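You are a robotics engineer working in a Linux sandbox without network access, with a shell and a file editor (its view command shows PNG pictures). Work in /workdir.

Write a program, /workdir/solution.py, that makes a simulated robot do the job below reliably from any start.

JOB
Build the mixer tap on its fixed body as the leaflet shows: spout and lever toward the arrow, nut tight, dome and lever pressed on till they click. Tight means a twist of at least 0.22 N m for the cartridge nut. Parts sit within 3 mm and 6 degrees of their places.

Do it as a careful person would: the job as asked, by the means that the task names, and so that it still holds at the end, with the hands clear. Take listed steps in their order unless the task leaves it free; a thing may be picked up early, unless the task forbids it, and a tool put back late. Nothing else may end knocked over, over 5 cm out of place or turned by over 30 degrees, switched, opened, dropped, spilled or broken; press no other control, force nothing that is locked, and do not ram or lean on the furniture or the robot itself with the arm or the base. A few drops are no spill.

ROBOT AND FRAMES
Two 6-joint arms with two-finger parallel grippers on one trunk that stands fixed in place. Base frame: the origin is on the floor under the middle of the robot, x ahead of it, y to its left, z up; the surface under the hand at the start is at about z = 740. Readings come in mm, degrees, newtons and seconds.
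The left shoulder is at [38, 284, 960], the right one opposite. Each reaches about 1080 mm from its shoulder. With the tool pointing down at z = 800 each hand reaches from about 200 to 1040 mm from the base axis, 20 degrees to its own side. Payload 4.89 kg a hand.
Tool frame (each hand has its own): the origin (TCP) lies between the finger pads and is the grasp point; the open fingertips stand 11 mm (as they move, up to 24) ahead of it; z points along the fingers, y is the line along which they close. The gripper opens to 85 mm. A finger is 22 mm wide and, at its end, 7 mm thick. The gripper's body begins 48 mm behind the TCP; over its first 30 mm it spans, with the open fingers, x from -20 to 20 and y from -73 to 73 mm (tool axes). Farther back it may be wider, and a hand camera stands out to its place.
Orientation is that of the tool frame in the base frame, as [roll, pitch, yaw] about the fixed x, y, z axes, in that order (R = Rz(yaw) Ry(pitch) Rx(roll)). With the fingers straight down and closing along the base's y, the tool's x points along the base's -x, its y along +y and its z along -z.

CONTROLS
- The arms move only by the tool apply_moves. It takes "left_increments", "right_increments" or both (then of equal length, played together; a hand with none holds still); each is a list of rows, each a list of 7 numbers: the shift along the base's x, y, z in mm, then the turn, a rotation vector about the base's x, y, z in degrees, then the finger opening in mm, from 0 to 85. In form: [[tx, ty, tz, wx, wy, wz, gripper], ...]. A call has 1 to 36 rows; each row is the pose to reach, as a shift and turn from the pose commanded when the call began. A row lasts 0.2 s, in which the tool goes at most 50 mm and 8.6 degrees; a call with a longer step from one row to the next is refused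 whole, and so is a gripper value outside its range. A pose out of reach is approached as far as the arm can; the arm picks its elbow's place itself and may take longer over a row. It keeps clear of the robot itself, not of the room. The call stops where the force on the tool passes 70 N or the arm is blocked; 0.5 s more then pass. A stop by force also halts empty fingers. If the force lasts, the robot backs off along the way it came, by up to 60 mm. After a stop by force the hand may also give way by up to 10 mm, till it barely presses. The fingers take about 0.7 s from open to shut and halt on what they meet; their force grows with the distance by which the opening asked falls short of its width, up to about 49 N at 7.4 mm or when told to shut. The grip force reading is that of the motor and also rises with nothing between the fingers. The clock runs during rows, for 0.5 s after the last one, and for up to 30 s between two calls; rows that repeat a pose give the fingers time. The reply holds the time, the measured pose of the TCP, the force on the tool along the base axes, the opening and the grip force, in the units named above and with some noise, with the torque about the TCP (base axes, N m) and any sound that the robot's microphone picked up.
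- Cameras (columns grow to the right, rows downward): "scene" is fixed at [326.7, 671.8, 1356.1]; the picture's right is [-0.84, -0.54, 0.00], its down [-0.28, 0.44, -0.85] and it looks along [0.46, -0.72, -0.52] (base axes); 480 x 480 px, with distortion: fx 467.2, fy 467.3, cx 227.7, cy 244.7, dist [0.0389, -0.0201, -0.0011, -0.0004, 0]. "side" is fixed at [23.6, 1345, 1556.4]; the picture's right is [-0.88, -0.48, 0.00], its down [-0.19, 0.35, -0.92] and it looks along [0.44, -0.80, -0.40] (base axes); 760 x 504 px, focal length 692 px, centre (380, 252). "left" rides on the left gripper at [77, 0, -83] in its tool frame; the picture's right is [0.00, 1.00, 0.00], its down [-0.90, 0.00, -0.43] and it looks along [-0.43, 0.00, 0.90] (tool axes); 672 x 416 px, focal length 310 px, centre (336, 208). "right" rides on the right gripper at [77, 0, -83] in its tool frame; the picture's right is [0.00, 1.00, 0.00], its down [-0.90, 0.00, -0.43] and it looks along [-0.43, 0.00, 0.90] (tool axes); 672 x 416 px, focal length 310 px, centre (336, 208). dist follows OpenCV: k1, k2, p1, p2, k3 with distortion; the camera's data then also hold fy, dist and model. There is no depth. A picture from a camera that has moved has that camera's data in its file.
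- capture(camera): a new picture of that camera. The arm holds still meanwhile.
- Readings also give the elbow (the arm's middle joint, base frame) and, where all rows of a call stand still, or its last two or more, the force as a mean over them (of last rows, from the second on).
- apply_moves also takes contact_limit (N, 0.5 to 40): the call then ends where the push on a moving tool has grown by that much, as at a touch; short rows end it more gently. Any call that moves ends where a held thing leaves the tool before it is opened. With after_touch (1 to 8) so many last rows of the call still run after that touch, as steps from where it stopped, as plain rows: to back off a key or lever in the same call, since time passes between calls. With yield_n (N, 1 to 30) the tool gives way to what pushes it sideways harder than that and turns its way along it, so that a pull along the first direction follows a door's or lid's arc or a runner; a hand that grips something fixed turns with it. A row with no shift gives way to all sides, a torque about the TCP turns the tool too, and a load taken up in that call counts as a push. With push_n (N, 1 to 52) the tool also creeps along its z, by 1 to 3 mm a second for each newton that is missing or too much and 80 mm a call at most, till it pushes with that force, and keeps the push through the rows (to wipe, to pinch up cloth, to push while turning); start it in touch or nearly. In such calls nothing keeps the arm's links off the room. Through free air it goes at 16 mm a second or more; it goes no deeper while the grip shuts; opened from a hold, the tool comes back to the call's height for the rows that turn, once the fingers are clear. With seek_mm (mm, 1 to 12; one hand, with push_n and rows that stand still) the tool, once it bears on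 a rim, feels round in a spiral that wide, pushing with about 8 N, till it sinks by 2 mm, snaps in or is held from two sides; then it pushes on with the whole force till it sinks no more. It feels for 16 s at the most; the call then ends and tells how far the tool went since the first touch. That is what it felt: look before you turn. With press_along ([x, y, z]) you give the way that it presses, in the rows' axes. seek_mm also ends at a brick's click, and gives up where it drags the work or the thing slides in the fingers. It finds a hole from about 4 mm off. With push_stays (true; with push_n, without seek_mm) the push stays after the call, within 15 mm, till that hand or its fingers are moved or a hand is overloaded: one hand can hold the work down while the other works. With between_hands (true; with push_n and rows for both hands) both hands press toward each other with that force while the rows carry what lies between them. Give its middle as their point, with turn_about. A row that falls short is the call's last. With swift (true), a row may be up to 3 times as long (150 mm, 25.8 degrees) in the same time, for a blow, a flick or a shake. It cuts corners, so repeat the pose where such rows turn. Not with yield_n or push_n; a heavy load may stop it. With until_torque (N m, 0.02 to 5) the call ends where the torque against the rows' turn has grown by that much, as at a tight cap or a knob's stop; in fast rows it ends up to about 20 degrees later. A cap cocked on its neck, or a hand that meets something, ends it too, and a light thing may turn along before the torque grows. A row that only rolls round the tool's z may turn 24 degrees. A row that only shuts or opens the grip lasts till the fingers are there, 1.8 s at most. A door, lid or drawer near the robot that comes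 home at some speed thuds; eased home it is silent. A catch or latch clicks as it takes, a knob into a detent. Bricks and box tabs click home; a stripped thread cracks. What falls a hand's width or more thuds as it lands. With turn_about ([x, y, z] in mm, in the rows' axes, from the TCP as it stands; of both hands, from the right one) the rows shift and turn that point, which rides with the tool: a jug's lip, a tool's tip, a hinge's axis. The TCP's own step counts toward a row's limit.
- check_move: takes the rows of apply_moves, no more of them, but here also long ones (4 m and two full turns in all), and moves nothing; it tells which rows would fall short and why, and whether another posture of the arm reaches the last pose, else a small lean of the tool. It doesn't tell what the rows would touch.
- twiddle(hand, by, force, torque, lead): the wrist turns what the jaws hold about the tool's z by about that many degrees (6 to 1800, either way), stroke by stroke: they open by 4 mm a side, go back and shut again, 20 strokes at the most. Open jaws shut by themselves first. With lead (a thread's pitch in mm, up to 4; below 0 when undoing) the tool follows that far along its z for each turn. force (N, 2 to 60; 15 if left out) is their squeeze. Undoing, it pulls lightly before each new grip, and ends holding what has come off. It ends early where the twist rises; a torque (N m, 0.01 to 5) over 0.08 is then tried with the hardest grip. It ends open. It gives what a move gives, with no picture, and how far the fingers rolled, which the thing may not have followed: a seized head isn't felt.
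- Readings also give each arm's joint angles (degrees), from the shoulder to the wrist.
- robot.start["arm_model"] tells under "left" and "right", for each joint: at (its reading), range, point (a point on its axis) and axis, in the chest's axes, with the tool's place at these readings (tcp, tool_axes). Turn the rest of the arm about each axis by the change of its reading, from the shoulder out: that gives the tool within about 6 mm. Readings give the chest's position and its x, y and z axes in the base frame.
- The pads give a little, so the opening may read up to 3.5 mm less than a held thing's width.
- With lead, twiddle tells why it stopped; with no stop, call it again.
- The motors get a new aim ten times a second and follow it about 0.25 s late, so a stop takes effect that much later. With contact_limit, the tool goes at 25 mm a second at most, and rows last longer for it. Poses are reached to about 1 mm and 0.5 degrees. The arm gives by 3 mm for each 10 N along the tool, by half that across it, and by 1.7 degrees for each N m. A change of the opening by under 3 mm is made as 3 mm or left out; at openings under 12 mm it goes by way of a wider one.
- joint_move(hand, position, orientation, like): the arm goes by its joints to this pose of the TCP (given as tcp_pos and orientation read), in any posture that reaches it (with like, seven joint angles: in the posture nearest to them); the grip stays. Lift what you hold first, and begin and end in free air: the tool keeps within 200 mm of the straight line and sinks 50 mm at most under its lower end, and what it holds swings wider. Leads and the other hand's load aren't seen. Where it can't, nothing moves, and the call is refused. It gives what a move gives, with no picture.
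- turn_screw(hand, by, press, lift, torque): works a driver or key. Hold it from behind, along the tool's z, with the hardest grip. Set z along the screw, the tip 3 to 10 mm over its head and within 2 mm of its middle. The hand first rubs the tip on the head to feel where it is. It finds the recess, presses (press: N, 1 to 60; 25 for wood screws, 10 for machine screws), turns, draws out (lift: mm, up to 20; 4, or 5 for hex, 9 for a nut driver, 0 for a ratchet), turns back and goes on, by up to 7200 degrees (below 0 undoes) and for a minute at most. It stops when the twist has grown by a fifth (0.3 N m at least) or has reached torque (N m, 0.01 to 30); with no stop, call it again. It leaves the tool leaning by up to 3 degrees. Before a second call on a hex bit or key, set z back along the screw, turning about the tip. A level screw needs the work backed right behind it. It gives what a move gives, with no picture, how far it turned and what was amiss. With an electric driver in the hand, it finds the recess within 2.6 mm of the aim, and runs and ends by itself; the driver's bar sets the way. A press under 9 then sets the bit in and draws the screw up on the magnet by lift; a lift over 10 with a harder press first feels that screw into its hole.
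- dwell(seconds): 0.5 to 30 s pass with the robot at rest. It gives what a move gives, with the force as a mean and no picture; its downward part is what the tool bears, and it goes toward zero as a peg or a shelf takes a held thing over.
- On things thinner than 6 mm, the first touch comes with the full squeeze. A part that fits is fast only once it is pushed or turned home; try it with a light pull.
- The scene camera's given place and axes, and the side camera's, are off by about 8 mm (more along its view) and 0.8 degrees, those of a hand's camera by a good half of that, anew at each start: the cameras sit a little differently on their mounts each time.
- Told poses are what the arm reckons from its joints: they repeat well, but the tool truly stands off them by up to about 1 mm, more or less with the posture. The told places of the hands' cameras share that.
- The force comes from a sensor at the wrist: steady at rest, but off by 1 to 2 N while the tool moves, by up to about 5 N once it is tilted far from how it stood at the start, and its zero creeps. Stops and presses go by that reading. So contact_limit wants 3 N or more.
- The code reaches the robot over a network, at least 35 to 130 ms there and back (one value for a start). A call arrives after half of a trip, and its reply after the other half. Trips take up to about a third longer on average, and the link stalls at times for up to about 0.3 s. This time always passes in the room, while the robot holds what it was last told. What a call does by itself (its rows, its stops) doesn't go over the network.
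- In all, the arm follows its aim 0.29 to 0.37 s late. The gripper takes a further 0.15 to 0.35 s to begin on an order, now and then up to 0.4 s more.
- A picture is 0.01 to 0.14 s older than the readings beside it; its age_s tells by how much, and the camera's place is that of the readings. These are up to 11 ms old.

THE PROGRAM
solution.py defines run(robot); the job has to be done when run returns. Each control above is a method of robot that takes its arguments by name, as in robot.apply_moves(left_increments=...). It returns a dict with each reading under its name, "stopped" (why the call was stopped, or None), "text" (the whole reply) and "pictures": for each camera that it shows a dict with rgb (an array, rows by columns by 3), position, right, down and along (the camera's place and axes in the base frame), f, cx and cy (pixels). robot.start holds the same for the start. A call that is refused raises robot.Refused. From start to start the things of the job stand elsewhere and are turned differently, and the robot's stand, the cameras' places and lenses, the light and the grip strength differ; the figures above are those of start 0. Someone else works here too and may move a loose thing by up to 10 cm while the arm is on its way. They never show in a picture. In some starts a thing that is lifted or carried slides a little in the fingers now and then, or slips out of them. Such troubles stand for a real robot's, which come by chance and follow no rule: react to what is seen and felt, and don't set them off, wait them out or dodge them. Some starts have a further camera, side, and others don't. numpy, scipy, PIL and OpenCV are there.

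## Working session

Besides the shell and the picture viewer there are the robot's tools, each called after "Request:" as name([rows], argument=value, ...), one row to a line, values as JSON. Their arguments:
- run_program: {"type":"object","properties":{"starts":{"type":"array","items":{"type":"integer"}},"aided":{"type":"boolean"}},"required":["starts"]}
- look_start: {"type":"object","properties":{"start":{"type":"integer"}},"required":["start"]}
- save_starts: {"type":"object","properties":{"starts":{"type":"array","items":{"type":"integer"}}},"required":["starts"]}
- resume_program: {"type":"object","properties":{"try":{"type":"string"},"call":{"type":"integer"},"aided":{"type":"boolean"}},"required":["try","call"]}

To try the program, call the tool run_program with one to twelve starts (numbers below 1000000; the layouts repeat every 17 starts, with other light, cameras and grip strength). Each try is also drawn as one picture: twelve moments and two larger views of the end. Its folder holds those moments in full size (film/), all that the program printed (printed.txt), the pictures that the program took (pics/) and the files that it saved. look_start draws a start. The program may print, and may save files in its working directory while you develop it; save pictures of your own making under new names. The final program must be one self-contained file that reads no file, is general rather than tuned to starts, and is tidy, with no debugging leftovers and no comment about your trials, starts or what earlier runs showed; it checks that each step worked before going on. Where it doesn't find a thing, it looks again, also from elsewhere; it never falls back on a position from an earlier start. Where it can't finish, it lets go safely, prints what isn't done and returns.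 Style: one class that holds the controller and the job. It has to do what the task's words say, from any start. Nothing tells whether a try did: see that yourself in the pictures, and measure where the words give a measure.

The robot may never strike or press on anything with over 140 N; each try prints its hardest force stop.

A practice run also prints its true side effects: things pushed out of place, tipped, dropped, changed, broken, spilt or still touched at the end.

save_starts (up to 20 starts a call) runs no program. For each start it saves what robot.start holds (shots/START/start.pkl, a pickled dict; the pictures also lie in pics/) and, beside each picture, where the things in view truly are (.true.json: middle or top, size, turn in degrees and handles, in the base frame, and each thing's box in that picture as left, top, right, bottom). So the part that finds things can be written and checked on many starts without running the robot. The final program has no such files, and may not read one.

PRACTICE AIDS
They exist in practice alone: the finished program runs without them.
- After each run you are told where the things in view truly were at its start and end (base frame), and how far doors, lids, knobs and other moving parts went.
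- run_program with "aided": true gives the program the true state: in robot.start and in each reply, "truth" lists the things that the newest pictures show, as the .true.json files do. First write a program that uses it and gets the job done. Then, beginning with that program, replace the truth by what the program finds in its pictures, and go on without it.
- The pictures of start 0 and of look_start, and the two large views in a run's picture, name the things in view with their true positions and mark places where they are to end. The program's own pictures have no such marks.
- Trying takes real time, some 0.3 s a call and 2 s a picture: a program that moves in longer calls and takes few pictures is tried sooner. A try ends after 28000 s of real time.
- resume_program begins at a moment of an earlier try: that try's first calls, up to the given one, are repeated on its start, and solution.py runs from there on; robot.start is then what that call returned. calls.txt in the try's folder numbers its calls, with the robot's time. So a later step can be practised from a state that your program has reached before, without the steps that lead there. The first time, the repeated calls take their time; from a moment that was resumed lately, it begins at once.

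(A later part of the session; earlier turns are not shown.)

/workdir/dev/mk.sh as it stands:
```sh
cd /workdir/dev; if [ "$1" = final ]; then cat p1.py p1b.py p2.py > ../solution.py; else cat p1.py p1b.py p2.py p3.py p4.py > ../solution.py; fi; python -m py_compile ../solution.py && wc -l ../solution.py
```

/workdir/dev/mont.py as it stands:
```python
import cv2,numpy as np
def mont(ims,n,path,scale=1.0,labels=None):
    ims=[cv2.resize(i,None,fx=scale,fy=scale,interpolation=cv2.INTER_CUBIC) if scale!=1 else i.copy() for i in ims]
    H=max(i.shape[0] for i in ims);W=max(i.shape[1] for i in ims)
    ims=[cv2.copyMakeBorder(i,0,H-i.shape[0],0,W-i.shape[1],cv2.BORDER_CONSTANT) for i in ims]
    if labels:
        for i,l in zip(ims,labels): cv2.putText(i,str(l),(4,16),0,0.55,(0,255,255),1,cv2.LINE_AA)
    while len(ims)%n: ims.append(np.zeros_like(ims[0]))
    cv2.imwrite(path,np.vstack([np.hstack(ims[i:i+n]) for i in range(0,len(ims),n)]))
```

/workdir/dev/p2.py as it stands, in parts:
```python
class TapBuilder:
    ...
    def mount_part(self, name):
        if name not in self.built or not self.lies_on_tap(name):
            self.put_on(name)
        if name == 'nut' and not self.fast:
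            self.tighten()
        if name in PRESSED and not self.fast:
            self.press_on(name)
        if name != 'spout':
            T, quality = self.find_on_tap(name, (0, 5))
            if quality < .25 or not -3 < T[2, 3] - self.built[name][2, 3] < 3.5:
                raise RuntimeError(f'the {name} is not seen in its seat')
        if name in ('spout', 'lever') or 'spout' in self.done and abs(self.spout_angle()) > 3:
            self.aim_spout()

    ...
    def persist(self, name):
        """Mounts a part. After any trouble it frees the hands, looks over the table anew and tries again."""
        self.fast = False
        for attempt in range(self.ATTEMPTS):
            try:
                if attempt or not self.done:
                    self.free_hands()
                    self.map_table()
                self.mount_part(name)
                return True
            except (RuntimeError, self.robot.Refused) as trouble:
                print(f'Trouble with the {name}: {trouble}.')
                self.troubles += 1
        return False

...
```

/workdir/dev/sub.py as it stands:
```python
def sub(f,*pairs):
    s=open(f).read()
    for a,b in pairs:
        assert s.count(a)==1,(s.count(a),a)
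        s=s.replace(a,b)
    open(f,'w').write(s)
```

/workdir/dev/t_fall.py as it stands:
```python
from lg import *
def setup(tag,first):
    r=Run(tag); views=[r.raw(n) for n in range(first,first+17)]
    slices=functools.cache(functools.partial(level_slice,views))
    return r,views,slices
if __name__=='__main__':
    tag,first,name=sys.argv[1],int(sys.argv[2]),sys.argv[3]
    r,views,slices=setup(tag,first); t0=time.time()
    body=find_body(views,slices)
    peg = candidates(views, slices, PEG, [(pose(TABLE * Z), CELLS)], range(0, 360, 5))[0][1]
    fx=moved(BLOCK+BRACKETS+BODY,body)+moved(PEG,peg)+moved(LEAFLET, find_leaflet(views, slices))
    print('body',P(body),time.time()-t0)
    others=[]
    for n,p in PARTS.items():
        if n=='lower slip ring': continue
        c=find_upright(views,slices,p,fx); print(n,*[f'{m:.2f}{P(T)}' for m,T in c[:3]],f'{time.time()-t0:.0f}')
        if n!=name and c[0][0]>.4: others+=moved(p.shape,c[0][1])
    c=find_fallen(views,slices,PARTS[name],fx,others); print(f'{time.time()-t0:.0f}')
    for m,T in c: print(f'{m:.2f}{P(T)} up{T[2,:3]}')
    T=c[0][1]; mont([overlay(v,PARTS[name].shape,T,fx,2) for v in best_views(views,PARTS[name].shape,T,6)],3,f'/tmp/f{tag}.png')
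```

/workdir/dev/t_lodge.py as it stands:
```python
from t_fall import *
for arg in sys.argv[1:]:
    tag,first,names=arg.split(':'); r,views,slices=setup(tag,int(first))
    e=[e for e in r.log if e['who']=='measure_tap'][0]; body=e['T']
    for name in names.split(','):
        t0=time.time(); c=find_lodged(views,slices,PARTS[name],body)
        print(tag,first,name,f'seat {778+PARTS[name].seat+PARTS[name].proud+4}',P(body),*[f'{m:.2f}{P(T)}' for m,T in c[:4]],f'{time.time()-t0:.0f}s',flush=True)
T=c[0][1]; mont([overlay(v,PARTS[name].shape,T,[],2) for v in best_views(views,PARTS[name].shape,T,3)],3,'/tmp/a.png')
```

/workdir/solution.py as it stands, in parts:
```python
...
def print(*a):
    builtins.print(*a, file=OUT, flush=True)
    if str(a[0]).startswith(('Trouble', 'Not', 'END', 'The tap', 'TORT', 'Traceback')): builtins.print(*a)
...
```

```bash
cd /workdir/dev && (python t_lodge.py "59:32:spout,lower slip ring,base ring" "59:73:cartridge,upper slip ring" > /tmp/o1 2>&1 &  python t_lodge.py 59:123:lever,dome "77:89:nut,dome" > /tmp/o2 2>&1; wait; cat /tmp/o1 /tmp/o2)
```

```text
59 32 spout seat 794 (725.5,119.2,778.0|t0.0 y90.2) 0.14(724.4,119.1,800.1|t2.9 y36.2) 0.12(729.1,116.7,797.6|t1.2 y-135.3) 0.12(727.1,106.9,798.9|t13.9 y103.6) 0.10(709.7,116.0,811.2|t14.3 y-3.9) 35s
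59 32 lower slip ring seat 790 (725.5,119.2,778.0|t0.0 y90.2) 0.26(725.2,119.4,791.6|t15.7 y-176.2) 0.23(724.4,119.5,792.4|t9.5 y-148.3) 0.16(726.5,118.2,849.5|t7.5 y32.2) 0.15(727.9,110.2,859.1|t10.5 y-79.7) 2s
59 32 base ring seat 782 (725.5,119.2,778.0|t0.0 y90.2) 0.31(725.9,119.0,785.1|t5.3 y-127.9) 0.30(726.1,119.4,785.3|t8.9 y-112.1) 0.24(725.9,119.6,786.4|t33.0 y167.9) 0.23(727.3,120.1,794.2|t31.8 y159.9) 1s
59 73 cartridge seat 845 (725.5,119.2,778.0|t0.0 y90.2) 0.10(714.1,121.8,877.4|t8.8 y-51.0) 0.10(726.4,106.8,878.6|t29.1 y-84.2) 0.09(728.8,103.3,869.7|t13.2 y-72.8) 0.09(728.5,106.8,862.9|t15.3 y-93.8) 14s
59 73 upper slip ring seat 844 (725.5,119.2,778.0|t0.0 y90.2) 0.26(724.5,119.6,846.5|t26.8 y-136.0) 0.26(723.7,119.3,845.8|t18.2 y156.2) 0.21(726.2,117.6,848.1|t3.9 y8.0) 0.19(724.2,116.0,855.0|t7.9 y-147.8) 1s
59 123 lever seat 879.5 (725.5,119.2,778.0|t0.0 y90.2) 0.17(727.7,104.6,896.6|t1.2 y88.9) 0.13(729.4,120.0,891.3|t29.3 y89.7) 0.13(732.4,128.6,897.3|t3.1 y95.6) 0.13(736.7,126.4,892.0|t1.7 y91.1) 13s
59 123 dome seat 850 (725.5,119.2,778.0|t0.0 y90.2) 0.33(724.7,119.3,845.8|t0.6 y136.0) 0.24(724.0,117.2,847.1|t5.2 y107.9) 0.19(719.1,116.6,850.4|t18.6 y20.0) 0.16(734.4,113.2,852.4|t24.2 y155.8) 4s
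77 89 nut seat 858 (725.0,170.7,778.0|t0.0 y90.0) 0.08(724.5,167.3,854.5|t31.7 y74.7) 0.08(727.7,169.5,854.5|t9.7 y168.2) 0.08(724.0,169.7,857.1|t4.2 y-48.4) 0.06(727.2,165.1,866.7|t23.7 y136.9) 10s
77 89 dome seat 850 (725.0,170.7,778.0|t0.0 y90.0) 0.12(714.0,179.5,876.9|t25.9 y-28.1) 0.11(724.2,161.2,876.9|t11.1 y60.0) 0.10(732.1,159.5,876.3|t6.4 y88.2) 0.10(725.8,158.2,877.1|t22.8 y-60.2) 4s
```

```bash
cd /workdir/dev && cat > p4.py <<'EOF'
TORTURE = {'spout': [('tap', 0, 20)], 'upper slip ring': [('tap', 0, 0)], 'cartridge': [('tap', 0, 0)],
           'nut': [('drop', 560, 150, 90, [0, 50, 0])], 'dome': [('tap', 0, 0)], 'lever': [('tap', 0, 15)]}
EOF
sh mk.sh
```

```text
1417 ../solution.py
```

Request:
run_program(starts=[63])

```text
start 63: the program ran to its end; ended at 2485 s after 1032 calls; force stops 0; side effects: none; picture: runs/026_start63/film.png
truly, at the start (base frame, mm): base ring middle [665.0, 57.0, 765.0], turned -82.0 degrees; slip ring middle [676.0, -27.0, 763.0], turned -82.0 degrees; slip ring middle [687.0, -111.0, 763.0], turned -82.0 degrees; swivel spout middle [682.0, 503.0, 777.0], turned 82.0 degrees; tap cartridge middle [801.0, -155.0, 775.0], turned -59.0 degrees; cartridge nut middle [832.0, -11.0, 748.0], turned 92.0 degrees; dome cover middle [817.0, 110.0, 754.0], turned 54.0 degrees; tap lever middle [808.0, 244.0, 759.0], turned -105.0 degrees; ring rest middle [676.0, -27.0, 750.0], turned -82.0 degrees; spout peg middle [690.0, 463.0, 775.0], turned -113.0 degrees
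truly, at the end (base frame, mm): base ring middle [675.0, 220.0, 782.0], turned -6.0 degrees; slip ring middle [675.0, 220.0, 788.0], turned -6.0 degrees; slip ring middle [675.0, 220.0, 842.0], turned -52.0 degrees; swivel spout middle [675.0, 300.0, 836.0], turned -90.0 degrees; tap cartridge middle [674.0, 219.0, 857.0], turned -90.0 degrees; cartridge nut middle [675.0, 220.0, 856.0], turned -166.0 degrees; dome cover middle [675.0, 220.0, 859.0], turned 57.0 degrees; tap lever middle [675.0, 264.0, 894.0], turned -90.0 degrees; spout peg middle [690.0, 463.0, 775.0], turned -113.0 degrees
TORTURE spout tap [0, 20]
Trouble with the spout: tortured.
TORTURE upper slip ring tap [0, 0]
Trouble with the upper slip ring: tortured.
Trouble with the upper slip ring: the upper slip ring does not lie right in the fingers.
TORTURE cartridge tap [0, 0]
Trouble with the cartridge: the cartridge left the fingers.
Trouble with the cartridge: the cartridge left the fingers.
TORTURE nut drop [560, 150, 90, [0, 50, 0]]
Trouble with the nut: tortured.
Trouble with the nut: the nut left the fingers.
TORTURE dome tap [0, 0]
Trouble with the dome: tortured.
TORTURE lever tap [0, 15]
Trouble with the lever: tortured.
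Trouble with the lever: the lever is not where it was seen.
The tap is built.
END t=2485 cpu=659 pics=291 troubles=10
```

```bash
cd /workdir/runs; grep -v "^   \(measure_tap\|lug\|force\|upright\|down\)\|push_n" 026_start63/log.txt | cut -c1-200 | awk '/TORTURE spout/{f=1} f' | sed 's/^   body.*//' | uniq | grep -v "^$" | awk '/TORTURE nut/{exit} 1' | head -120
```

```text
TORTURE spout tap [0, 20]
present ('spout',) [103] t=222 cpu=53
   hold x2 pic[32] stiff q0.67 d[-0.05 -0.39  0.03 -0.   -0.    0.14] best q0.67 d[-0.05 -0.39  0.03 -0.   -0.    0.14] -> (-0.3,-0.4,56.6|l0.0 y-89.9)
   hold x2 pic[33] stiff q0.66 d[ 0.31  0.16 -0.22 -0.   -0.    0.1 ] best q0.67 d[ 0.14  0.16 -0.23 -0.01 -0.46  0.21] -> (0.0,-0.2,56.4|l0.0 y-89.8)
Trouble with the spout: tortured.
map_table () [114] t=241 cpu=54
   lodged 0.14(677.2,218.5,799.2|t2.2 y55.4) 0.13(671.6,220.0,804.6|t2.1 y51.2) 0.10(678.9,214.3,812.2|t4.1 y28.8)
   fallen ['spout'] 0.46(707.9,271.9,806.0|t90.6 y140.5) 0.24(946.9,14.3,767.0|t94.0 y-4.7) 0.21(944.7,67.3,767.1|t89.1 y3.1)
lies_on_tap ('spout',) [157] t=328 cpu=159
   find_on_tap x21 pic[51] q0.27 d[-0.49  0.32  0.   -0.    0.    0.02] -> (675.4,220.3,790.0|t0.0 y83.9)
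   ON TAP spout dz 0.0 yaw -6.0
take ('spout',) [159] t=360 cpu=161
   plan left c165 w53 (744.3,317.2,816.6|l42.8 y46.0) direct=False
   track x1 pic[52] q0.54 d[ 0.95  0.25 -0.15 -0.26  0.02  1.13] -> (708.8,272.1,805.9|t90.8 y141.7)
   plan left c166 w53 (744.3,318.2,816.2|l43.0 y47.0) direct=False
   track x1 pic[53] q0.48 d[-0.65 -0.01 -0.32 -0.37  0.28 -0.55] -> (708.2,272.1,805.5|t91.2 y141.2)
   shut w54.0 f49.1 F[1.1, 0.0, 0.0]
put_down () [170] t=382 cpu=162
   hold x28 pic[54] stiff q0.50 d[-0.27 -0.35  0.31  0.    0.   -0.14] best q0.52 d[-0.15 -0.18  0.24  0.    0.55 -0.05] -> (35.6,-0.3,47.9|l48.0 y-83.4)
   [177] left {'contact_limit': 4} [487.8, 107.9, 805.4] F[0.6, -0.6, -4.0] w53.6   stopped in row 9 (left hand): the force on the tool changed by as much as w
take ('spout',) [179] t=407 cpu=169
   plan left c20 w53 (500.0,110.0,802.0|l18.4 y-0.0) direct=True
   track x1 pic[55] q0.45 d[-3.49 -0.33  0.11  0.1   0.02 -0.62] -> (496.5,91.8,748.4|t18.3 y89.4)
   plan left c20 w53 (496.7,109.5,802.1|l18.3 y-0.6) direct=True
   track x1 pic[56] q0.47 d[-0.26 -0.12  0.66  0.16 -0.01  0.21] -> (496.3,91.6,749.0|t18.1 y89.6)
   shut w53.6 f49.7 F[-0.1, -0.4, -0.4]
present ('spout',) [190] t=424 cpu=171
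   hold x28 pic[57] stiff q0.42 d[-0.24 -0.76  0.15 -0.   -0.   -0.15] best q0.57 d[-1.31 -0.6  -0.31 -0.   -3.94  1.01] -> (-1.3,-0.6,56.4|l3.9 y-89.0)
   hold x28 pic[58] stiff q0.59 d[ 0.14  0.03 -0.07  0.   -0.    0.19] best q0.62 d[-0.01  0.11 -0.21  0.01 -0.54  0.35] -> (-1.1,-0.6,56.3|l3.9 y-88.8)
   [199] left {'contact_limit': 5} [678.6, 219.6, 848.2] F[0.3, 0.2, -2.5] w53.2   stopped in row 17 (left hand): the force on the tool changed by as much as 
   hold x28 pic[59] stiff q0.50 d[ 0.88 -0.02  0.02  0.   -0.   -0.15] best q0.54 d[ 2.49  0.32  0.02 -0.    2.01 -0.12] -> (-0.2,-0.6,56.3|l3.9 y-89.0)
   lower True left 1.7 at (675.4,220.1,791.8|t0.5 y90.1)
   find_on_tap x3 pic[60] q0.62 d[-0.64  1.61  0.   -0.   -0.   -0.13] -> (675.4,221.5,790.0|t0.0 y92.8)
   ON TAP spout dz 0.0 yaw 2.9
swing (0,) [209] t=474 cpu=188
   find_on_tap x3 pic[61] q0.60 d[-0.58 -0.96 -0.    0.   -0.   -0.04] -> (675.5,218.9,790.0|t0.0 y89.9)
   ON TAP spout dz -0.0 yaw -0.0
   plan left c1 w53 (687.8,-111.2,778.4|l0.0 y100.0) direct=True
take ('upper slip ring',) [222] t=499 cpu=190
   plan left c1 w53 (687.8,-111.2,778.4|l0.0 y100.0) direct=True
   track x1 pic[62] q0.76 d[ 0.54  0.87 -0.   -0.    0.    0.  ] -> (688.3,-110.3,761.0|t0.0 y0.0)
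   plan left c1 w53 (688.3,-110.3,778.4|l0.0 y80.0) direct=True
   track x1 pic[63] q0.78 d[ 0.05  0.32  0.01  0.01 -0.    0.  ] -> (688.4,-110.0,761.0|t0.0 y0.0)
   shut w53.6 f29.3 F[0.1, 0.6, -0.3]
TORTURE upper slip ring tap [0, 0]
present ('upper slip ring',) [233] t=521 cpu=191
   hold x2 pic[64] stiff q0.70 d[-0.07 -0.4  -0.34  0.   -0.   -0.01] best q0.70 d[-0.18 -0.41 -0.16  0.   -0.37  0.08] -> (0.3,-0.4,16.9|l0.0 y80.0)
   hold x2 pic[65] stiff q0.69 d[ 0.12  0.01 -0.14  0.   -0.   -0.01] best q0.70 d[ 0.05  0.02 -0.06  0.   -0.22  0.04] -> (0.4,-0.4,16.8|l0.0 y80.0)
Trouble with the upper slip ring: tortured.
map_table () [242] t=535 cpu=192
   lodged 0.74(675.9,220.7,854.6|t20.1 y100.2) 0.72(675.9,220.7,854.6|t20.1 y95.8) 0.49(676.6,221.2,854.0|t4.5 y-63.9)
   fallen ['upper slip ring'] 0.39(943.8,112.5,766.8|t77.5 y-84.7) 0.37(910.9,371.1,760.4|t60.7 y92.3) 0.37(924.5,74.8,769.0|t55.7 y91.7)
   plan left c20 w53 (676.1,226.7,870.9|l20.1 y100.2) direct=True
take ('upper slip ring',) [285] t=622 cpu=236
   plan left c20 w53 (676.1,226.7,870.9|l20.1 y100.2) direct=True
   track x1 pic[83] q0.76 d[ 0.15  0.45  0.06 -0.    0.02 -0.4 ] -> (676.1,221.1,854.6|t20.1 y99.8)
   plan left c20 w53 (676.3,227.1,871.0|l20.1 y99.8) direct=True
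   track x1 pic[84] q0.69 d[ 0.    0.04 -0.21 -0.12 -0.04  0.74] -> (676.1,221.2,854.4|t20.2 y100.6)
   shut w53.6 f29.9 F[-2.8, -1.6, -0.4]
present ('upper slip ring',) [295] t=672 cpu=238
   hold x28 pic[85] stiff q0.35 d[-0.51 -0.59  0.04  0.    0.   -0.  ] best q0.45 d[-1.36  0.25  0.    0.    5.69 -0.06] -> (-1.2,0.3,21.8|l5.7 y-0.1)
Trouble with the upper slip ring: the upper slip ring does not lie right in the fingers.
put_down () [298] t=678 cpu=243
   hold x28 pic[86] stiff q0.45 d[-0.15  0.13  0.06  0.    0.   -0.56] best q0.46 d[-0.1   0.1   0.    0.    0.38 -0.9 ] -> (-1.4,0.4,21.9|l5.7 y-0.6)
   [303] left {'contact_limit': 4} [496.7, 258.6, 761.5] F[0.3, 0.5, 0.4] w53.6   stopped in row 9 (left hand): the force on the tool changed by as much as w
map_table () [306] t=704 cpu=248
   fallen ['upper slip ring'] 1.20(498.1,258.6,740.7|t3.9 y-0.0) 0.86(498.1,258.6,740.7|t3.6 y59.7) 0.46(497.9,258.6,743.4|t11.1 y90.3)
   plan left c20 w53 (498.3,258.6,760.7|l0.0 y150.0) direct=True
take ('upper slip ring',) [349] t=790 cpu=285
   plan left c20 w53 (498.3,258.6,760.7|l0.0 y150.0) direct=True
   track x1 pic[104] q0.79 d[ 0.01  0.6  -0.   -0.    0.    0.  ] -> (498.3,259.2,740.0|t0.0 y0.0)
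   plan left c20 w53 (498.3,259.2,760.7|l0.0 y150.0) direct=True
   track x1 pic[105] q0.67 d[-0.54  0.31  0.    0.   -0.   -0.01] -> (497.8,259.5,740.0|t0.0 y-0.0)
   shut w54.0 f29.6 F[-0.4, 1.1, 4.8]
present ('upper slip ring',) [362] t=847 cpu=287
   hold x2 pic[106] stiff q0.73 d[-0.2  -0.44 -0.14  0.   -0.   -0.  ] best q0.73 d[-0.27 -0.45 -0.04  0.   -0.21  0.02] -> (-0.1,-0.4,20.0|l0.0 y150.0)
   hold x2 pic[107] stiff q0.73 d[ 0.06  0.04 -0.05  0.   -0.   -0.  ] best q0.74 d[-0.    0.03  0.03  0.   -0.23  0.03] -> (-0.1,-0.4,20.0|l0.0 y150.0)
   hold x2 pic[108] stiff q0.68 d[-0.02  0.07  0.08 -0.    0.    0.  ] best q0.68 d[ 0.03  0.06  0.1  -0.    0.35  0.01] -> (-0.1,-0.3,20.0|l0.0 y150.0)
   lower True left -0.0 at (676.0,220.1,841.8|t0.1 y-149.9)
   find_on_tap x2 pic[109] q0.70 d[ 0.    0.    0.43 -0.    0.   -0.  ] -> (675.9,220.0,840.4|t0.0 y-150.0)
   ON TAP upper slip ring dz 0.4 yaw -0.0
   plan right c70 w36 (802.9,-154.1,777.0|l0.0 y147.8) direct=False
take ('cartridge',) [380] t=876 cpu=289
   plan right c70 w36 (802.9,-154.1,777.0|l0.0 y147.8) direct=False
   track x6 pic[110] q0.71 d[-0.66 -0.41 -0.    0.    0.   -5.63] -> (802.2,-154.6,740.0|t0.0 y-147.8)
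   plan right c70 w36 (802.2,-154.6,777.0|l0.0 y152.2) direct=False
   track x1 pic[111] q0.65 d[-0.22  0.05 -0.01 -0.    0.   -1.57] -> (802.0,-154.5,740.0|t0.0 y-149.4)
   shut w36.0 f41.0 F[1.5, -1.0, -0.5]
put_down () [393] t=903 cpu=292
   hold x28 pic[112] stiff q0.62 d[ 0.08 -0.49  0.02 -0.   -0.   -0.  ] best q0.73 d[-4.14 -0.46  0.01 -0.01 -0.84 -0.  ] -> (0.5,-0.5,37.0|l0.8 y-60.0)
   [399] right {'contact_limit': 4} [559.0, -179.6, 777.6] F[0.9, -0.5, -0.2] w36.0   stopped in row 9 (right hand): the force on the tool changed by as much as 
take ('cartridge',) [401] t=922 cpu=295
   plan left c1 w9 (560.0,-180.0,817.8|l0.0 y120.0) direct=True
   track x6 pic[113] q0.78 d[ 1.51  1.21 -0.   -0.    0.   -2.09] -> (561.5,-178.8,740.0|t0.0 y-152.1)
   plan left c1 w9 (561.5,-178.8,817.8|l0.0 y117.9) direct=True
   track x1 pic[114, 115, 116, 117] q0.65 d[-0.38 -0.67  0.   -0.   -0.    0.47] -> (561.1,-179.5,740.0|t0.0 y-151.6)
   plan left c1 w9 (561.1,-179.5,817.8|l0.0 y118.4) direct=True
   track x1 pic[118] q0.72 d[ 0.41  0.56  0.    0.   -0.    0.39] -> (561.5,-178.9,740.0|t0.0 y-151.2)
   shut w9.2 f50.2 F[0.1, 0.7, -0.2]
TORTURE cartridge tap [0, 0]
present ('cartridge',) [423] t=971 cpu=298
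   SLIP at [589.4, -17.5, 873.8]
   [425] left {} [589.4, -17.5, 873.8] F[0.3, 0.4, -0.3] w0.0   stopped in row 8 (left hand): the held thing left the tool; the commanded p
Trouble with the cartridge: the cartridge left the fingers.
map_table () [425] t=976 cpu=298
   fallen ['cartridge'] 0.62(580.3,-73.2,740.3|t0.9 y118.5) 0.44(580.2,-73.8,740.5|t1.2 y147.6) 0.20(578.7,-55.6,745.3|t26.7 y-3.7)
   plan left c0 w9 (579.7,-73.2,817.8|l0.0 y-152.7) direct=True
take ('cartridge',) [471] t=1068 cpu=333
   plan left c0 w9 (579.7,-73.2,817.8|l0.0 y-152.7) direct=True
   track x6 pic[136] q0.75 d[-0.19  0.88 -0.   -0.   -0.   -3.78] -> (579.5,-72.3,740.0|t0.0 y113.6)
   plan left c0 w9 (579.5,-72.3,817.8|l0.0 y-156.4) direct=True
   track x1 pic[137, 138, 139, 140] q0.63 d[ 0.35 -0.4   0.   -0.    0.    0.44] -> (579.8,-72.7,740.0|t0.0 y114.0)
   plan left c2 w9 (579.8,-72.7,817.8|l0.0 y114.0) direct=True
   track x1 pic[141] q0.69 d[ 0.14  1.02 -0.    0.    0.   -2.28] -> (580.0,-71.7,740.0|t0.0 y-158.3)
   shut w8.8 f50.4 F[0.4, 0.5, 0.1]
present ('cartridge',) [488] t=1126 cpu=336
   SLIP at [579.5, -72.6, 857.4]
   [489] left {} [579.5, -72.6, 857.4] F[0.4, 0.2, -0.3] w0.0   stopped in row 5 (left hand): the held thing left the tool; the commanded p
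Trouble with the cartridge: the cartridge left the fingers.
map_table () [489] t=1127 cpu=336
```

```bash
cd /workdir/runs && grep -v "^   \(measure_tap\|lug\|force\|upright\|down\|hold\|plan\|body\)\|push_n" 026_start63/log.txt | cut -c1-170 | awk '/TORTURE nut/{f=1} f' | uniq | head -100
```

```text
TORTURE nut drop [560, 150, 90, [0, 50, 0]]
Trouble with the nut: tortured.
map_table () [591] t=1358 cpu=376
   fallen ['nut'] 1.00(523.6,149.9,740.1|t1.1 y-105.2) 0.73(524.0,150.0,740.4|t1.6 y-75.2) 0.54(524.0,149.6,755.4|t176.9 y-44.3)
take ('nut',) [634] t=1445 cpu=407
   track x6 pic[188] q0.74 d[-0.18  0.28  0.    0.    0.   -0.45] -> (523.3,149.9,740.0|t0.0 y16.1)
   track x1 pic[189] q0.68 d[ 0.28 -0.15  0.01 -0.   -0.    1.77] -> (523.6,149.7,740.0|t0.0 y17.9)
   shut w49.1 f44.0 F[0.4, 0.3, 0.0]
present ('nut',) [644] t=1488 cpu=408
   SLIP at [523.4, 148.7, 815.7]
   [645] left {} [523.4, 148.7, 815.7] F[0.7, 0.2, -0.6] w39.3   stopped in row 7 (left hand): the held thing left the tool; the commanded p
Trouble with the nut: the nut left the fingers.
map_table () [645] t=1490 cpu=408
   fallen ['nut'] 1.10(519.9,146.5,740.3|t0.6 y-44.0) 0.77(519.6,146.8,740.3|t1.9 y45.5) 0.63(519.9,146.5,756.0|t178.5 y-43.6)
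take ('nut',) [688] t=1577 cpu=439
   track x6 pic[207] q0.79 d[ 0.06 -0.05  0.    0.   -0.   -0.12] -> (519.7,146.3,740.0|t0.0 y-12.5)
   track x1 pic[208] q0.68 d[ 0.31  0.25  0.01  0.   -0.   -1.25] -> (520.0,146.6,740.0|t0.0 y-13.8)
   shut w49.1 f44.5 F[0.7, 0.5, 0.3]
present ('nut',) [699] t=1622 cpu=440
   lower True left 0.7 at (675.7,220.1,854.7|t0.2 y-10.2)
tighten () [709] t=1641 cpu=441
   [711] left {'hand': 'left', 'by': 900, 'force': 20, 'torque': 0.35, 'lead': 1.5} [675.2, 219.7, 876.1] F[0.9, 0.5, -0.2] w72.8  900.0 
   [712] left {'hand': 'left', 'by': 900, 'force': 20, 'torque': 0.35, 'lead': 1.5} [674.5, 219.5, 874.9] F[1.2, 0.2, -0.2] w72.8  543.0 the twist at the wrist rose to th
   find_on_tap x2 pic[212] q0.74 d[-0.    0.    0.49 -0.   -0.   -6.12] -> (675.9,220.0,848.5|t0.0 y-16.4)
   ON TAP nut dz 0.5 yaw -6.1
take ('dome',) [718] t=1768 cpu=442
   track x1 pic[213] q0.76 d[ 0.3  -0.06 -0.    0.    0.   -0.  ] -> (818.0,110.3,740.0|t0.0 y-0.0)
   track x1 pic[214] q0.67 d[ 0.42 -0.17  0.02 -0.   -0.    0.01] -> (818.4,110.1,740.0|t0.0 y0.0)
   shut w55.2 f41.0 F[1.4, 0.4, 0.2]
TORTURE dome tap [0, 0]
present ('dome',) [727] t=1785 cpu=443
Trouble with the dome: tortured.
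map_table () [737] t=1800 cpu=445
   lodged 0.43(675.7,220.2,847.1|t0.3 y-8.0) 0.42(675.7,220.2,847.2|t0.2 y-36.0) 0.21(671.4,224.1,849.1|t11.0 y-47.9)
   fallen ['dome'] 0.31(955.2,41.3,760.2|t88.7 y-4.9) 0.30(711.9,323.6,764.7|t57.2 y75.3) 0.30(709.6,320.7,773.2|t105.4 y90.1)
lies_on_tap ('dome',) [780] t=1888 cpu=488
   find_on_tap x6 pic[234] q0.69 d[ 0.    0.    1.97  0.    0.   -0.01] -> (675.8,220.0,847.0|t0.0 y30.0)
   ON TAP dome dz 2.0 yaw 15.0
press_on ('dome',) [782] t=1923 cpu=489
   [788] left {'contact_limit': 4} [674.7, 218.9, 897.4] F[1.1, 0.2, 0.8] w30.0   stopped in row 9 (left hand): the force on the tool changed by as much as w
   find_on_tap x2 pic[235] q0.66 d[ 0.   -0.    1.37  0.    0.   -0.02] -> (675.7,220.0,846.4|t0.0 y15.0)
   ON TAP dome dz 1.4 yaw -0.0
take ('lever',) [795] t=1946 cpu=490
   track x1 pic[236] q0.76 d[ 0.49  1.19  0.   -0.    0.    0.11] -> (797.5,202.4,740.0|t0.0 y74.9)
   track x1 pic[237] q0.68 d[-0.29  0.31  0.01 -0.    0.   -0.84] -> (797.2,202.7,740.0|t0.0 y74.1)
   shut w43.6 f42.3 F[0.8, -0.1, 0.6]
TORTURE lever tap [0, 15]
present ('lever',) [804] t=1964 cpu=491
Trouble with the lever: tortured.
map_table () [815] t=1982 cpu=493
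   lodged 0.11(693.7,222.7,881.9|t14.5 y99.5) 0.11(693.2,220.8,881.2|t27.2 y100.2) 0.09(691.9,221.0,900.2|t15.2 y-76.5)
   fallen ['lever'] 0.74(612.1,267.6,802.9|t163.7 y-146.9) 0.63(612.2,267.5,802.7|t163.9 y-146.8) 0.62(611.5,268.7,803.2|t160.1 y-148.3)
swing (np.float64(-50.0),) [858] t=2069 cpu=567
take ('lever',) [865] t=2117 cpu=568
   track x1 pic[257] q0.53 d[-0.04 -0.8   0.04 -0.13  0.13  2.79] -> (612.1,266.8,803.0|t163.9 y-144.1)
   track x1 pic[258] q0.57 d[ 0.25 -1.37 -0.23 -0.5   0.48  1.2 ] -> (612.3,265.4,802.7|t164.5 y-142.9)
   shut w42.0 f49.1 F[1.0, -2.3, -1.6]
put_down () [876] t=2137 cpu=569
   [883] left {'contact_limit': 4} [541.7, 282.6, 772.5] F[1.9, 0.8, 0.5] w42.0   stopped in row 10 (left hand): the force on the tool changed by as much as 
take ('lever',) [885] t=2162 cpu=575
   track x1 pic[260] q0.43 d[ 1.87 -1.14  0.02  0.02  0.02 -0.81] -> (534.4,278.9,762.1|t90.0 y-90.8)
   track x1 pic[261] q0.49 d[ 0.64 -0.06 -0.3   0.12 -0.15  0.07] -> (535.0,278.8,761.8|t90.1 y-90.7)
   shut w43.9 f48.4 F[1.6, 0.2, 0.3]
put_down () [895] t=2179 cpu=576
   [901] left {'contact_limit': 4} [531.8, 278.9, 778.7] F[1.7, 0.7, 0.1] w43.9   stopped in row 6 (left hand): the force on the tool changed by as much as w
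take ('lever',) [903] t=2199 cpu=582
   track x1 pic[263] q0.35 d[-2.46  1.45 -0.04 -0.01 -0.03  1.49] -> (530.1,281.4,762.0|t90.0 y-88.5)
   track x1 pic[264] q0.57 d[ 0.77 -0.36 -0.21 -0.04 -0.08 -1.72] -> (530.8,281.1,761.8|t90.1 y-90.2)
   shut w43.9 f44.8 F[1.5, 0.4, 0.0]
put_down () [914] t=2215 cpu=583
   [920] left {'contact_limit': 4} [478.0, 299.7, 765.8] F[2.1, 1.7, 1.0] w43.9   stopped in row 9 (left hand): the force on the tool changed by as much as w
take ('lever',) [922] t=2236 cpu=589
   track x1 pic[266] q0.19 d[ 0.62 -1.24  0.03  0.01  0.01 -1.14] -> (468.3,298.8,753.7|t38.0 y-91.1)
Trouble with the lever: the lever is not where it was seen.
map_table () [930] t=2257 cpu=590
   fallen ['lever'] 0.76(475.5,290.7,740.6|t2.3 y-104.7) 0.67(476.2,290.7,741.1|t3.7 y-104.6) 0.56(470.1,289.6,772.7|t156.7 y-107.1)
take ('lever',) [975] t=2345 cpu=654
   track x1 pic[284] q0.68 d[ 0.37  1.04  0.   -0.    0.   -0.37] -> (475.2,292.2,740.0|t0.0 y-105.3)
   track x1 pic[285] q0.67 d[-0.01  0.53  0.01  0.    0.    0.1 ] -> (475.2,292.7,740.0|t0.0 y-105.2)
   shut w43.6 f42.5 F[1.0, 0.0, 0.4]
present ('lever',) [985] t=2396 cpu=655
   [997] left {'contact_limit': 5} [675.8, 219.5, 902.1] F[1.3, -0.4, 2.0] w43.6   stopped in row 2 (left hand): the force on the tool changed by as much as w
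   lower True left 0.6 at (676.2,219.2,876.1|t0.2 y90.0)
press_on ('lever',) [1001] t=2424 cpu=657
   [1008] left {'contact_limit': 4} [674.7, 219.0, 925.6] F[1.7, 0.0, 1.1] w14.0   stopped in row 7 (left hand): the force on the tool changed by as much as w
   find_on_tap x2 pic[289] q0.45 d[ 0.    0.    3.11 -0.   -0.    2.76] -> (675.3,219.7,877.6|t0.0 y92.7)
   ON TAP lever dz 3.1 yaw 2.8
   find_on_tap x3 pic[290] q0.55 d[-1.26 -1.34  0.    0.   -0.    0.48] -> (674.0,218.4,790.0|t0.0 y40.4)
   ON TAP spout dz 0.0 yaw 0.5
swing (0,) [1017] t=2453 cpu=658
   find_on_tap x3 pic[291] q0.55 d[ 0.72 -2.01 -0.    0.    0.    0.17] -> (676.0,217.7,790.0|t0.0 y90.1)
   ON TAP spout dz -0.0 yaw 0.2
The tap is built.
END t=2485 cpu=659 pics=291 troubles=10
```

```bash
cd /workdir/runs && for n in "base ring" "lower slip ring" "spout" "upper slip ring" cartridge nut dome lever; do echo -n "$n: "; grep -h -B1 "ON TAP $n dz" 02[2-6]*/log.txt | grep -v "^--" | paste - - | sed -E 's/.* q([0-9.]+) d.*dz ([-0-9.]+) yaw ([-0-9.]+).*/\2\/\1/' | tr '\n' ' '; echo; done; cd ../dev; python lg.py 63 2 2 289 r289
```

```text
base ring: -0.2/0.73 0.2/0.64 -0.1/0.73 0.5/0.70 -1.7/0.78 0.4/0.77 0.2/0.70 0.1/0.80 
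lower slip ring: -0.1/0.69 -0.5/0.68 1.1/0.69 -1.0/0.73 0.3/0.64 0.5/0.68 -1.2/0.73 0.8/0.69 
spout: 0.0/0.58 0.0/0.54 0.0/0.56 0.0/0.50 0.0/0.50 0.0/0.53 -0.0/0.57 0.0/0.55 0.0/0.50 0.0/0.50 -0.0/0.62 0.0/0.60 0.0/0.54 -0.0/0.58 -0.0/0.62 -0.0/0.65 0.0/0.62 -0.0/0.65 -0.0/0.66 -0.0/0.66 -0.0/0.25 -0.0/0.26 -0.0/0.26 -0.0/0.25 0.0/0.25 0.0/0.24 0.0/0.27 0.0/0.62 -0.0/0.60 0.0/0.55 -0.0/0.55 
upper slip ring: -0.1/0.76 0.3/0.71 0.8/0.61 -0.4/0.64 0.7/0.71 1.7/0.61 0.4/0.70 
cartridge: 0.1/0.75 -0.3/0.38 0.1/0.66 -0.5/0.72 0.8/0.73 1.1/0.69 
nut: 0.2/0.74 6.1/0.80 5.9/0.77 -0.0/0.82 5.8/0.75 5.5/0.76 -0.4/0.76 -0.6/0.76 -0.4/0.68 0.5/0.74 
dome: 1.6/0.60 0.9/0.52 0.4/0.59 1.0/0.53 0.8/0.59 2.0/0.69 1.4/0.66 
lever: 0.9/0.44 0.7/0.46 1.7/0.37 3.1/0.45 
```

View /tmp/a.png

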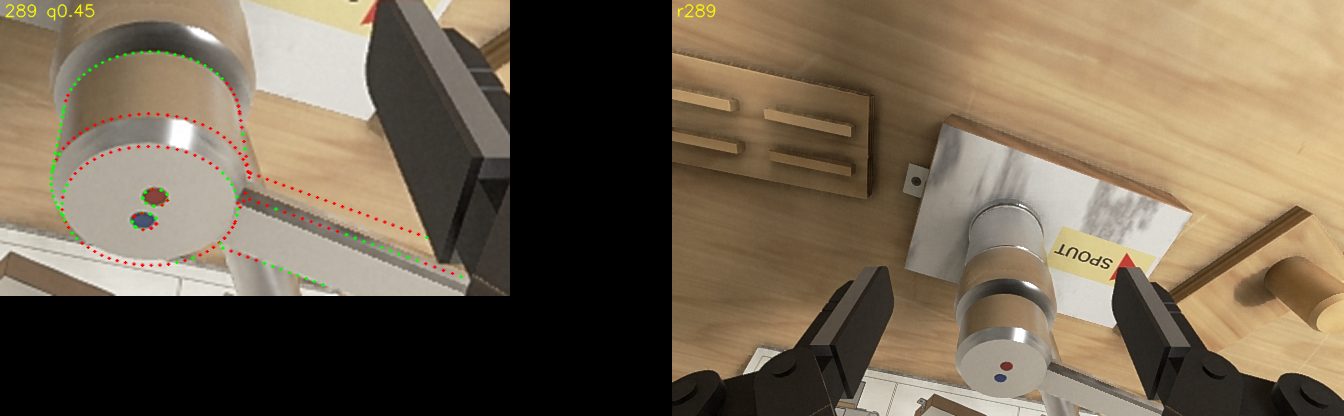

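```bash
cd /workdir/dev && python - <<'EOF'
from sub import sub
sub('p2.py',("not -3 < T[2, 3] - self.built[name][2, 3] < 3.5","not -3 < T[2, 3] - self.built[name][2, 3] < 5"),
("            except (RuntimeError, self.robot.Refused) as trouble:","            except Exception as trouble:"))
EOF
echo "TORTURE = {}" > p4.py; sh mk.sh final; awk 'length>120{print FILENAME": "FNR": "length": "$0}' p1.py p1b.py p2.py; python -m pyflakes ../solution.py 2>&1 | head; python - <<'EOF'
import ast,re
s=open('/workdir/solution.py').read(); t=ast.parse(s)
names=[]
for n in ast.walk(t):
    if isinstance(n,ast.FunctionDef): names.append(n.name)
for n in t.body:
    if isinstance(n,ast.Assign):
        for x in ast.walk(n.targets[0]):
            if isinstance(x,ast.Name): names.append(x.id)
print([ (n,len(re.findall(r'\b'+n+r'\b',s))) for n in names if len(re.findall(r'\b'+n+r'\b',s))<2])
EOF
sed -n '/^# The job/,/^# Where the hands/p' p1.py
```

```text
1321 ../solution.py
p1.py: 171: 121:             faces = [np.meshgrid(*[span[[0, -1]] if j == k else span for j, span in enumerate(spans)]) for k in range(3)]
p1.py: 328: 123:                   [tipped(0), tipped(0, 38), tipped(0, -38), tipped(7, 90), tipped(7, -90)], ROLLS, 360, 43.6, 96.5, 1, 0),
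p1.py: 593: 123:                                                   np.r_[-gaps.ravel() * w, stiff * step_to(mount, CAMERA)], rcond=None)[0])
p2.py: 169: 121:             return [(share * merit * .7 ** sum(other == name and size(at - T[:3, 3]) < 15 for other, at in self.doubted),
p2.py: 189: 121:                               FIRM if name == 'spout' or tilt_of(T) > 1 else FLAT, self.scene(name), (9, 6, 4, 2.5, 1.5))
p2.py: 322: 124:         for (cost, lie), x, y, yaw in itertools.product(lies, range(460, 721, 20), range(-180, 421, 20), range(0, 360, 30)):
python3.13: No module named pyflakes
[('run', 1), ('__init__', 1)]
# The job

TABLE, RAILS, BLOCK_TOP, PEG_BOARD = 740., 761., 778., 758.
BODY = [lathe([(21, 0), (21, 79), (20.2, 80)], [(18.2, 45), (18.2, 80)], colour=BRASS)]
BLOCK = [box((-70, -65, -38), (130, 65, 0))]
BRACKETS = [box((-102, -16, -38), (162, 16, -33))]
PEG = [lathe([(20, 18), (20, 69), (19, 70)], colour=WOOD), box((-45, -45, 0), (155, 45, 18), colour=WOOD)]
LEAFLET = [box((0, -215, -60), (300, 215, 0), pose(axes=turn(-63 * Y)))]
REST = [box((-125, -43, -21), (125, 43, -11))] + [box((-115, y - 3.5, -11), (115, y + 3.5, 0)) for y in (-14, 14)]

RING, BASE_RING = [ring(27, 21.4, 3.6, .2, .3)], [ring(29, 21.3, 8.1, .6, .9)]
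TUBE = pose((26, 0, 20.3), turn(67 * Y))
SPOUT = [ring(26.5, 21.1, 50.1, .4, .9), lathe([(11, 0), (11, 151)], T=TUBE),
         lathe([(13.5, 57), (13.5, 90), (11, 92)], T=pose((172, 0, 0)))]
CARTRIDGE = [lathe([(17, 0), (17.5, .5), (17.5, 38)], colour=BLUE), lathe([(11, 38), (11, 51), (10, 52)]),
             box((-4.5, -4.5, 52), (4.5, 4.5, 70)), box((17, -2.6, 25.5), (20.2, 2.6, 36))]
NUT = [lathe([(24.4, 0), (24.4, 16)], [(22.3, 0), (22.3, 12.8), (11.7, 12.8), (11.7, 16)], colour=BRASS, sides=12)]
DOME = [lathe([(28.5, 0), (28.5, 16.2), (26.3, 24.1), (13.4, 28.5)], [(25, 0), (25, 21.5), (13.4, 21.5), (13.4, 28.5)])]
ARM = pose((19.5, 0, 20), turn(81 * Y))
LEVER = [lathe([(22.2, 0), (22.2, 19), (19, 24.5)]), box((-3.5, -8.5, 0), (3.5, 8.5, 92), ARM),
         *[lathe([(2.7, 24.5), (2.7, 24.6)], T=pose(y * Y), colour=colour) for y, colour in ((4, RED), (-4, BLUE))]]
NUT_TORQUE, NUT_LEAD = .35, 1.5
PRESSED = {'dome': (30, 28), 'lever': (14, 24.5)}  # the opening to press with, and the height of the part's top

LEANS = (0, 8, -8, 16, -16, 24, -24, 32, -32, 40, -40, 48, -48)
ACROSS = (90, -90, 67, -67)
STEEPEST = 53


def tipped(pitch, roll=0, spin=0):
    return turn(pitch * Y) @ turn(roll * X) @ turn(spin * Z)


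def grips(width, tips, yaws, leans=LEANS, T=np.eye(4), depth=0, cost=lambda yaw: 0):
    """Ways to take a solid across its axis, as (cost, width, tool pose). Tips are heights of the fingertips
    on the axis, the best first. Leaning, the fingers bear near their lower corner."""
    found = []
    for (rank, height), yaw, lean in itertools.product(enumerate(tips), yaws, leans):
        along = np.clip(lean / 2, -6, 6) * (depth == 0)
        spot = pointing_down((height + (11 - abs(along)) * abs(np.sin(np.radians(lean)))) * Z, yaw, lean)
        found.append((20 * rank + cost(yaw), width, T @ spot @ pose((-along, 0, depth - tip(width)))))
    return found


def either_way_up(width, tips, yaws, height, **options):
    return (grips(width, tips, yaws, **options)
            + grips(width, tips[:1], yaws, T=pose(height * Z, turn(180 * X)), **options))


def when_lying(width, middle, length):
    """Ways to take a turned part that lies on its side: across it, or by its two ends."""
    ends = [pose(length / 2 * Z, turn(spin * Z) @ tipped(90)) for spin in range(0, 360, 15)]
    return (grips(width, (middle - 11,), range(15, 360, 30), ACROSS, depth=6)
            + sum([grips(length, (-4,), (90, 270), (0,), T, cost=lambda yaw: 60) for T in ends], []))


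# lies: the ways in which a part rests on the table, the upright one first; tumbles: all the ways in which it may
# have fallen; period: the turn after which it looks the same; width: that of the grip with which it is mounted;
# seat: the height of its foot over that of the body; proud: how far above this it first bears;
# aim: its yaw from the arrow, if that matters.
Part = collections.namedtuple('Part', 'shape grips lies tumbles period width seat proud aim', defaults=(0, None))
ALL_ROUND = range(0, 360, 10)
SIDEWISE = [side + yaw for side in (90, 270) for yaw in range(-30, 31, 10)]
TILTS = [tipped(0, roll) for roll in range(0, 181, 15)]
ROLLS = [tipped(pitch, roll) for pitch in range(-32, 33, 8) for roll in range(0, 360, 30)]
ON_EDGE = [tipped(0, 90, spin) for spin in range(15, 360, 30)]
SLIP_RING = Part(RING, grips(53, (-3, .3), ALL_ROUND), [tipped(0)], TILTS[:6], 0, 53, 8)
PARTS = {
    'base ring': SLIP_RING._replace(shape=BASE_RING, grips=grips(57, (-3, .8), ALL_ROUND), width=57, seat=0),
    'lower slip ring': SLIP_RING,
    'spout': Part(SPOUT, grips(53, (36.2,), SIDEWISE, cost=lambda yaw: abs(wrap(2 * yaw - 180)) / 4)
                  + grips(22, (45, 25, 70), range(0, 360, 15), ACROSS, TUBE, depth=5),
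                  [tipped(18.4), tipped(4, 90), tipped(4, -90)], [R @ tipped(20) for R in ROLLS], 360, 53, 12, 0, 0),
    'upper slip ring': SLIP_RING._replace(seat=62),
    'cartridge': Part(CARTRIDGE, grips(9, (53.5,), range(0, 360, 90), (0,)) + grips(36, (14, 22), ALL_ROUND)
                      + when_lying(36, 16, 70), [tipped(0)], TILTS[:10], 360, 9, 44, 19, 90),
    'nut': Part(NUT, either_way_up(49, (2.5, 6), range(15, 360, 30), 16) + when_lying(49, 8, 16),
                [tipped(0)] + ON_EDGE, TILTS, 30, 49, 70, 6),
    'dome': Part(DOME, either_way_up(56, (3,), range(15, 360, 15), 18) + when_lying(56, 8, 28),
                 [tipped(0)] + ON_EDGE, TILTS, 0, 56, 67, 1),
    'lever': Part(LEVER, either_way_up(43.6, (3,), ALL_ROUND, 16, cost=lambda yaw: abs(wrap(2 * yaw)) / 8)
                  + grips(43.6, (-7,), (90, 270), (90, -90), depth=6)
                  + grips(17, (10, 35, 60), (0, 180), ACROSS, ARM, depth=4, cost=lambda yaw: 60)
                  + grips(7, (10, 35, 60), (90, 270), ACROSS, ARM, depth=7, cost=lambda yaw: 60),
                  [tipped(0), tipped(0, 38), tipped(0, -38), tipped(7, 90), tipped(7, -90)], ROLLS, 360, 43.6, 96.5, 1, 0),
}

# Where the hands wait, and from where they look over the table: (x, y, z, yaw, lean).
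```

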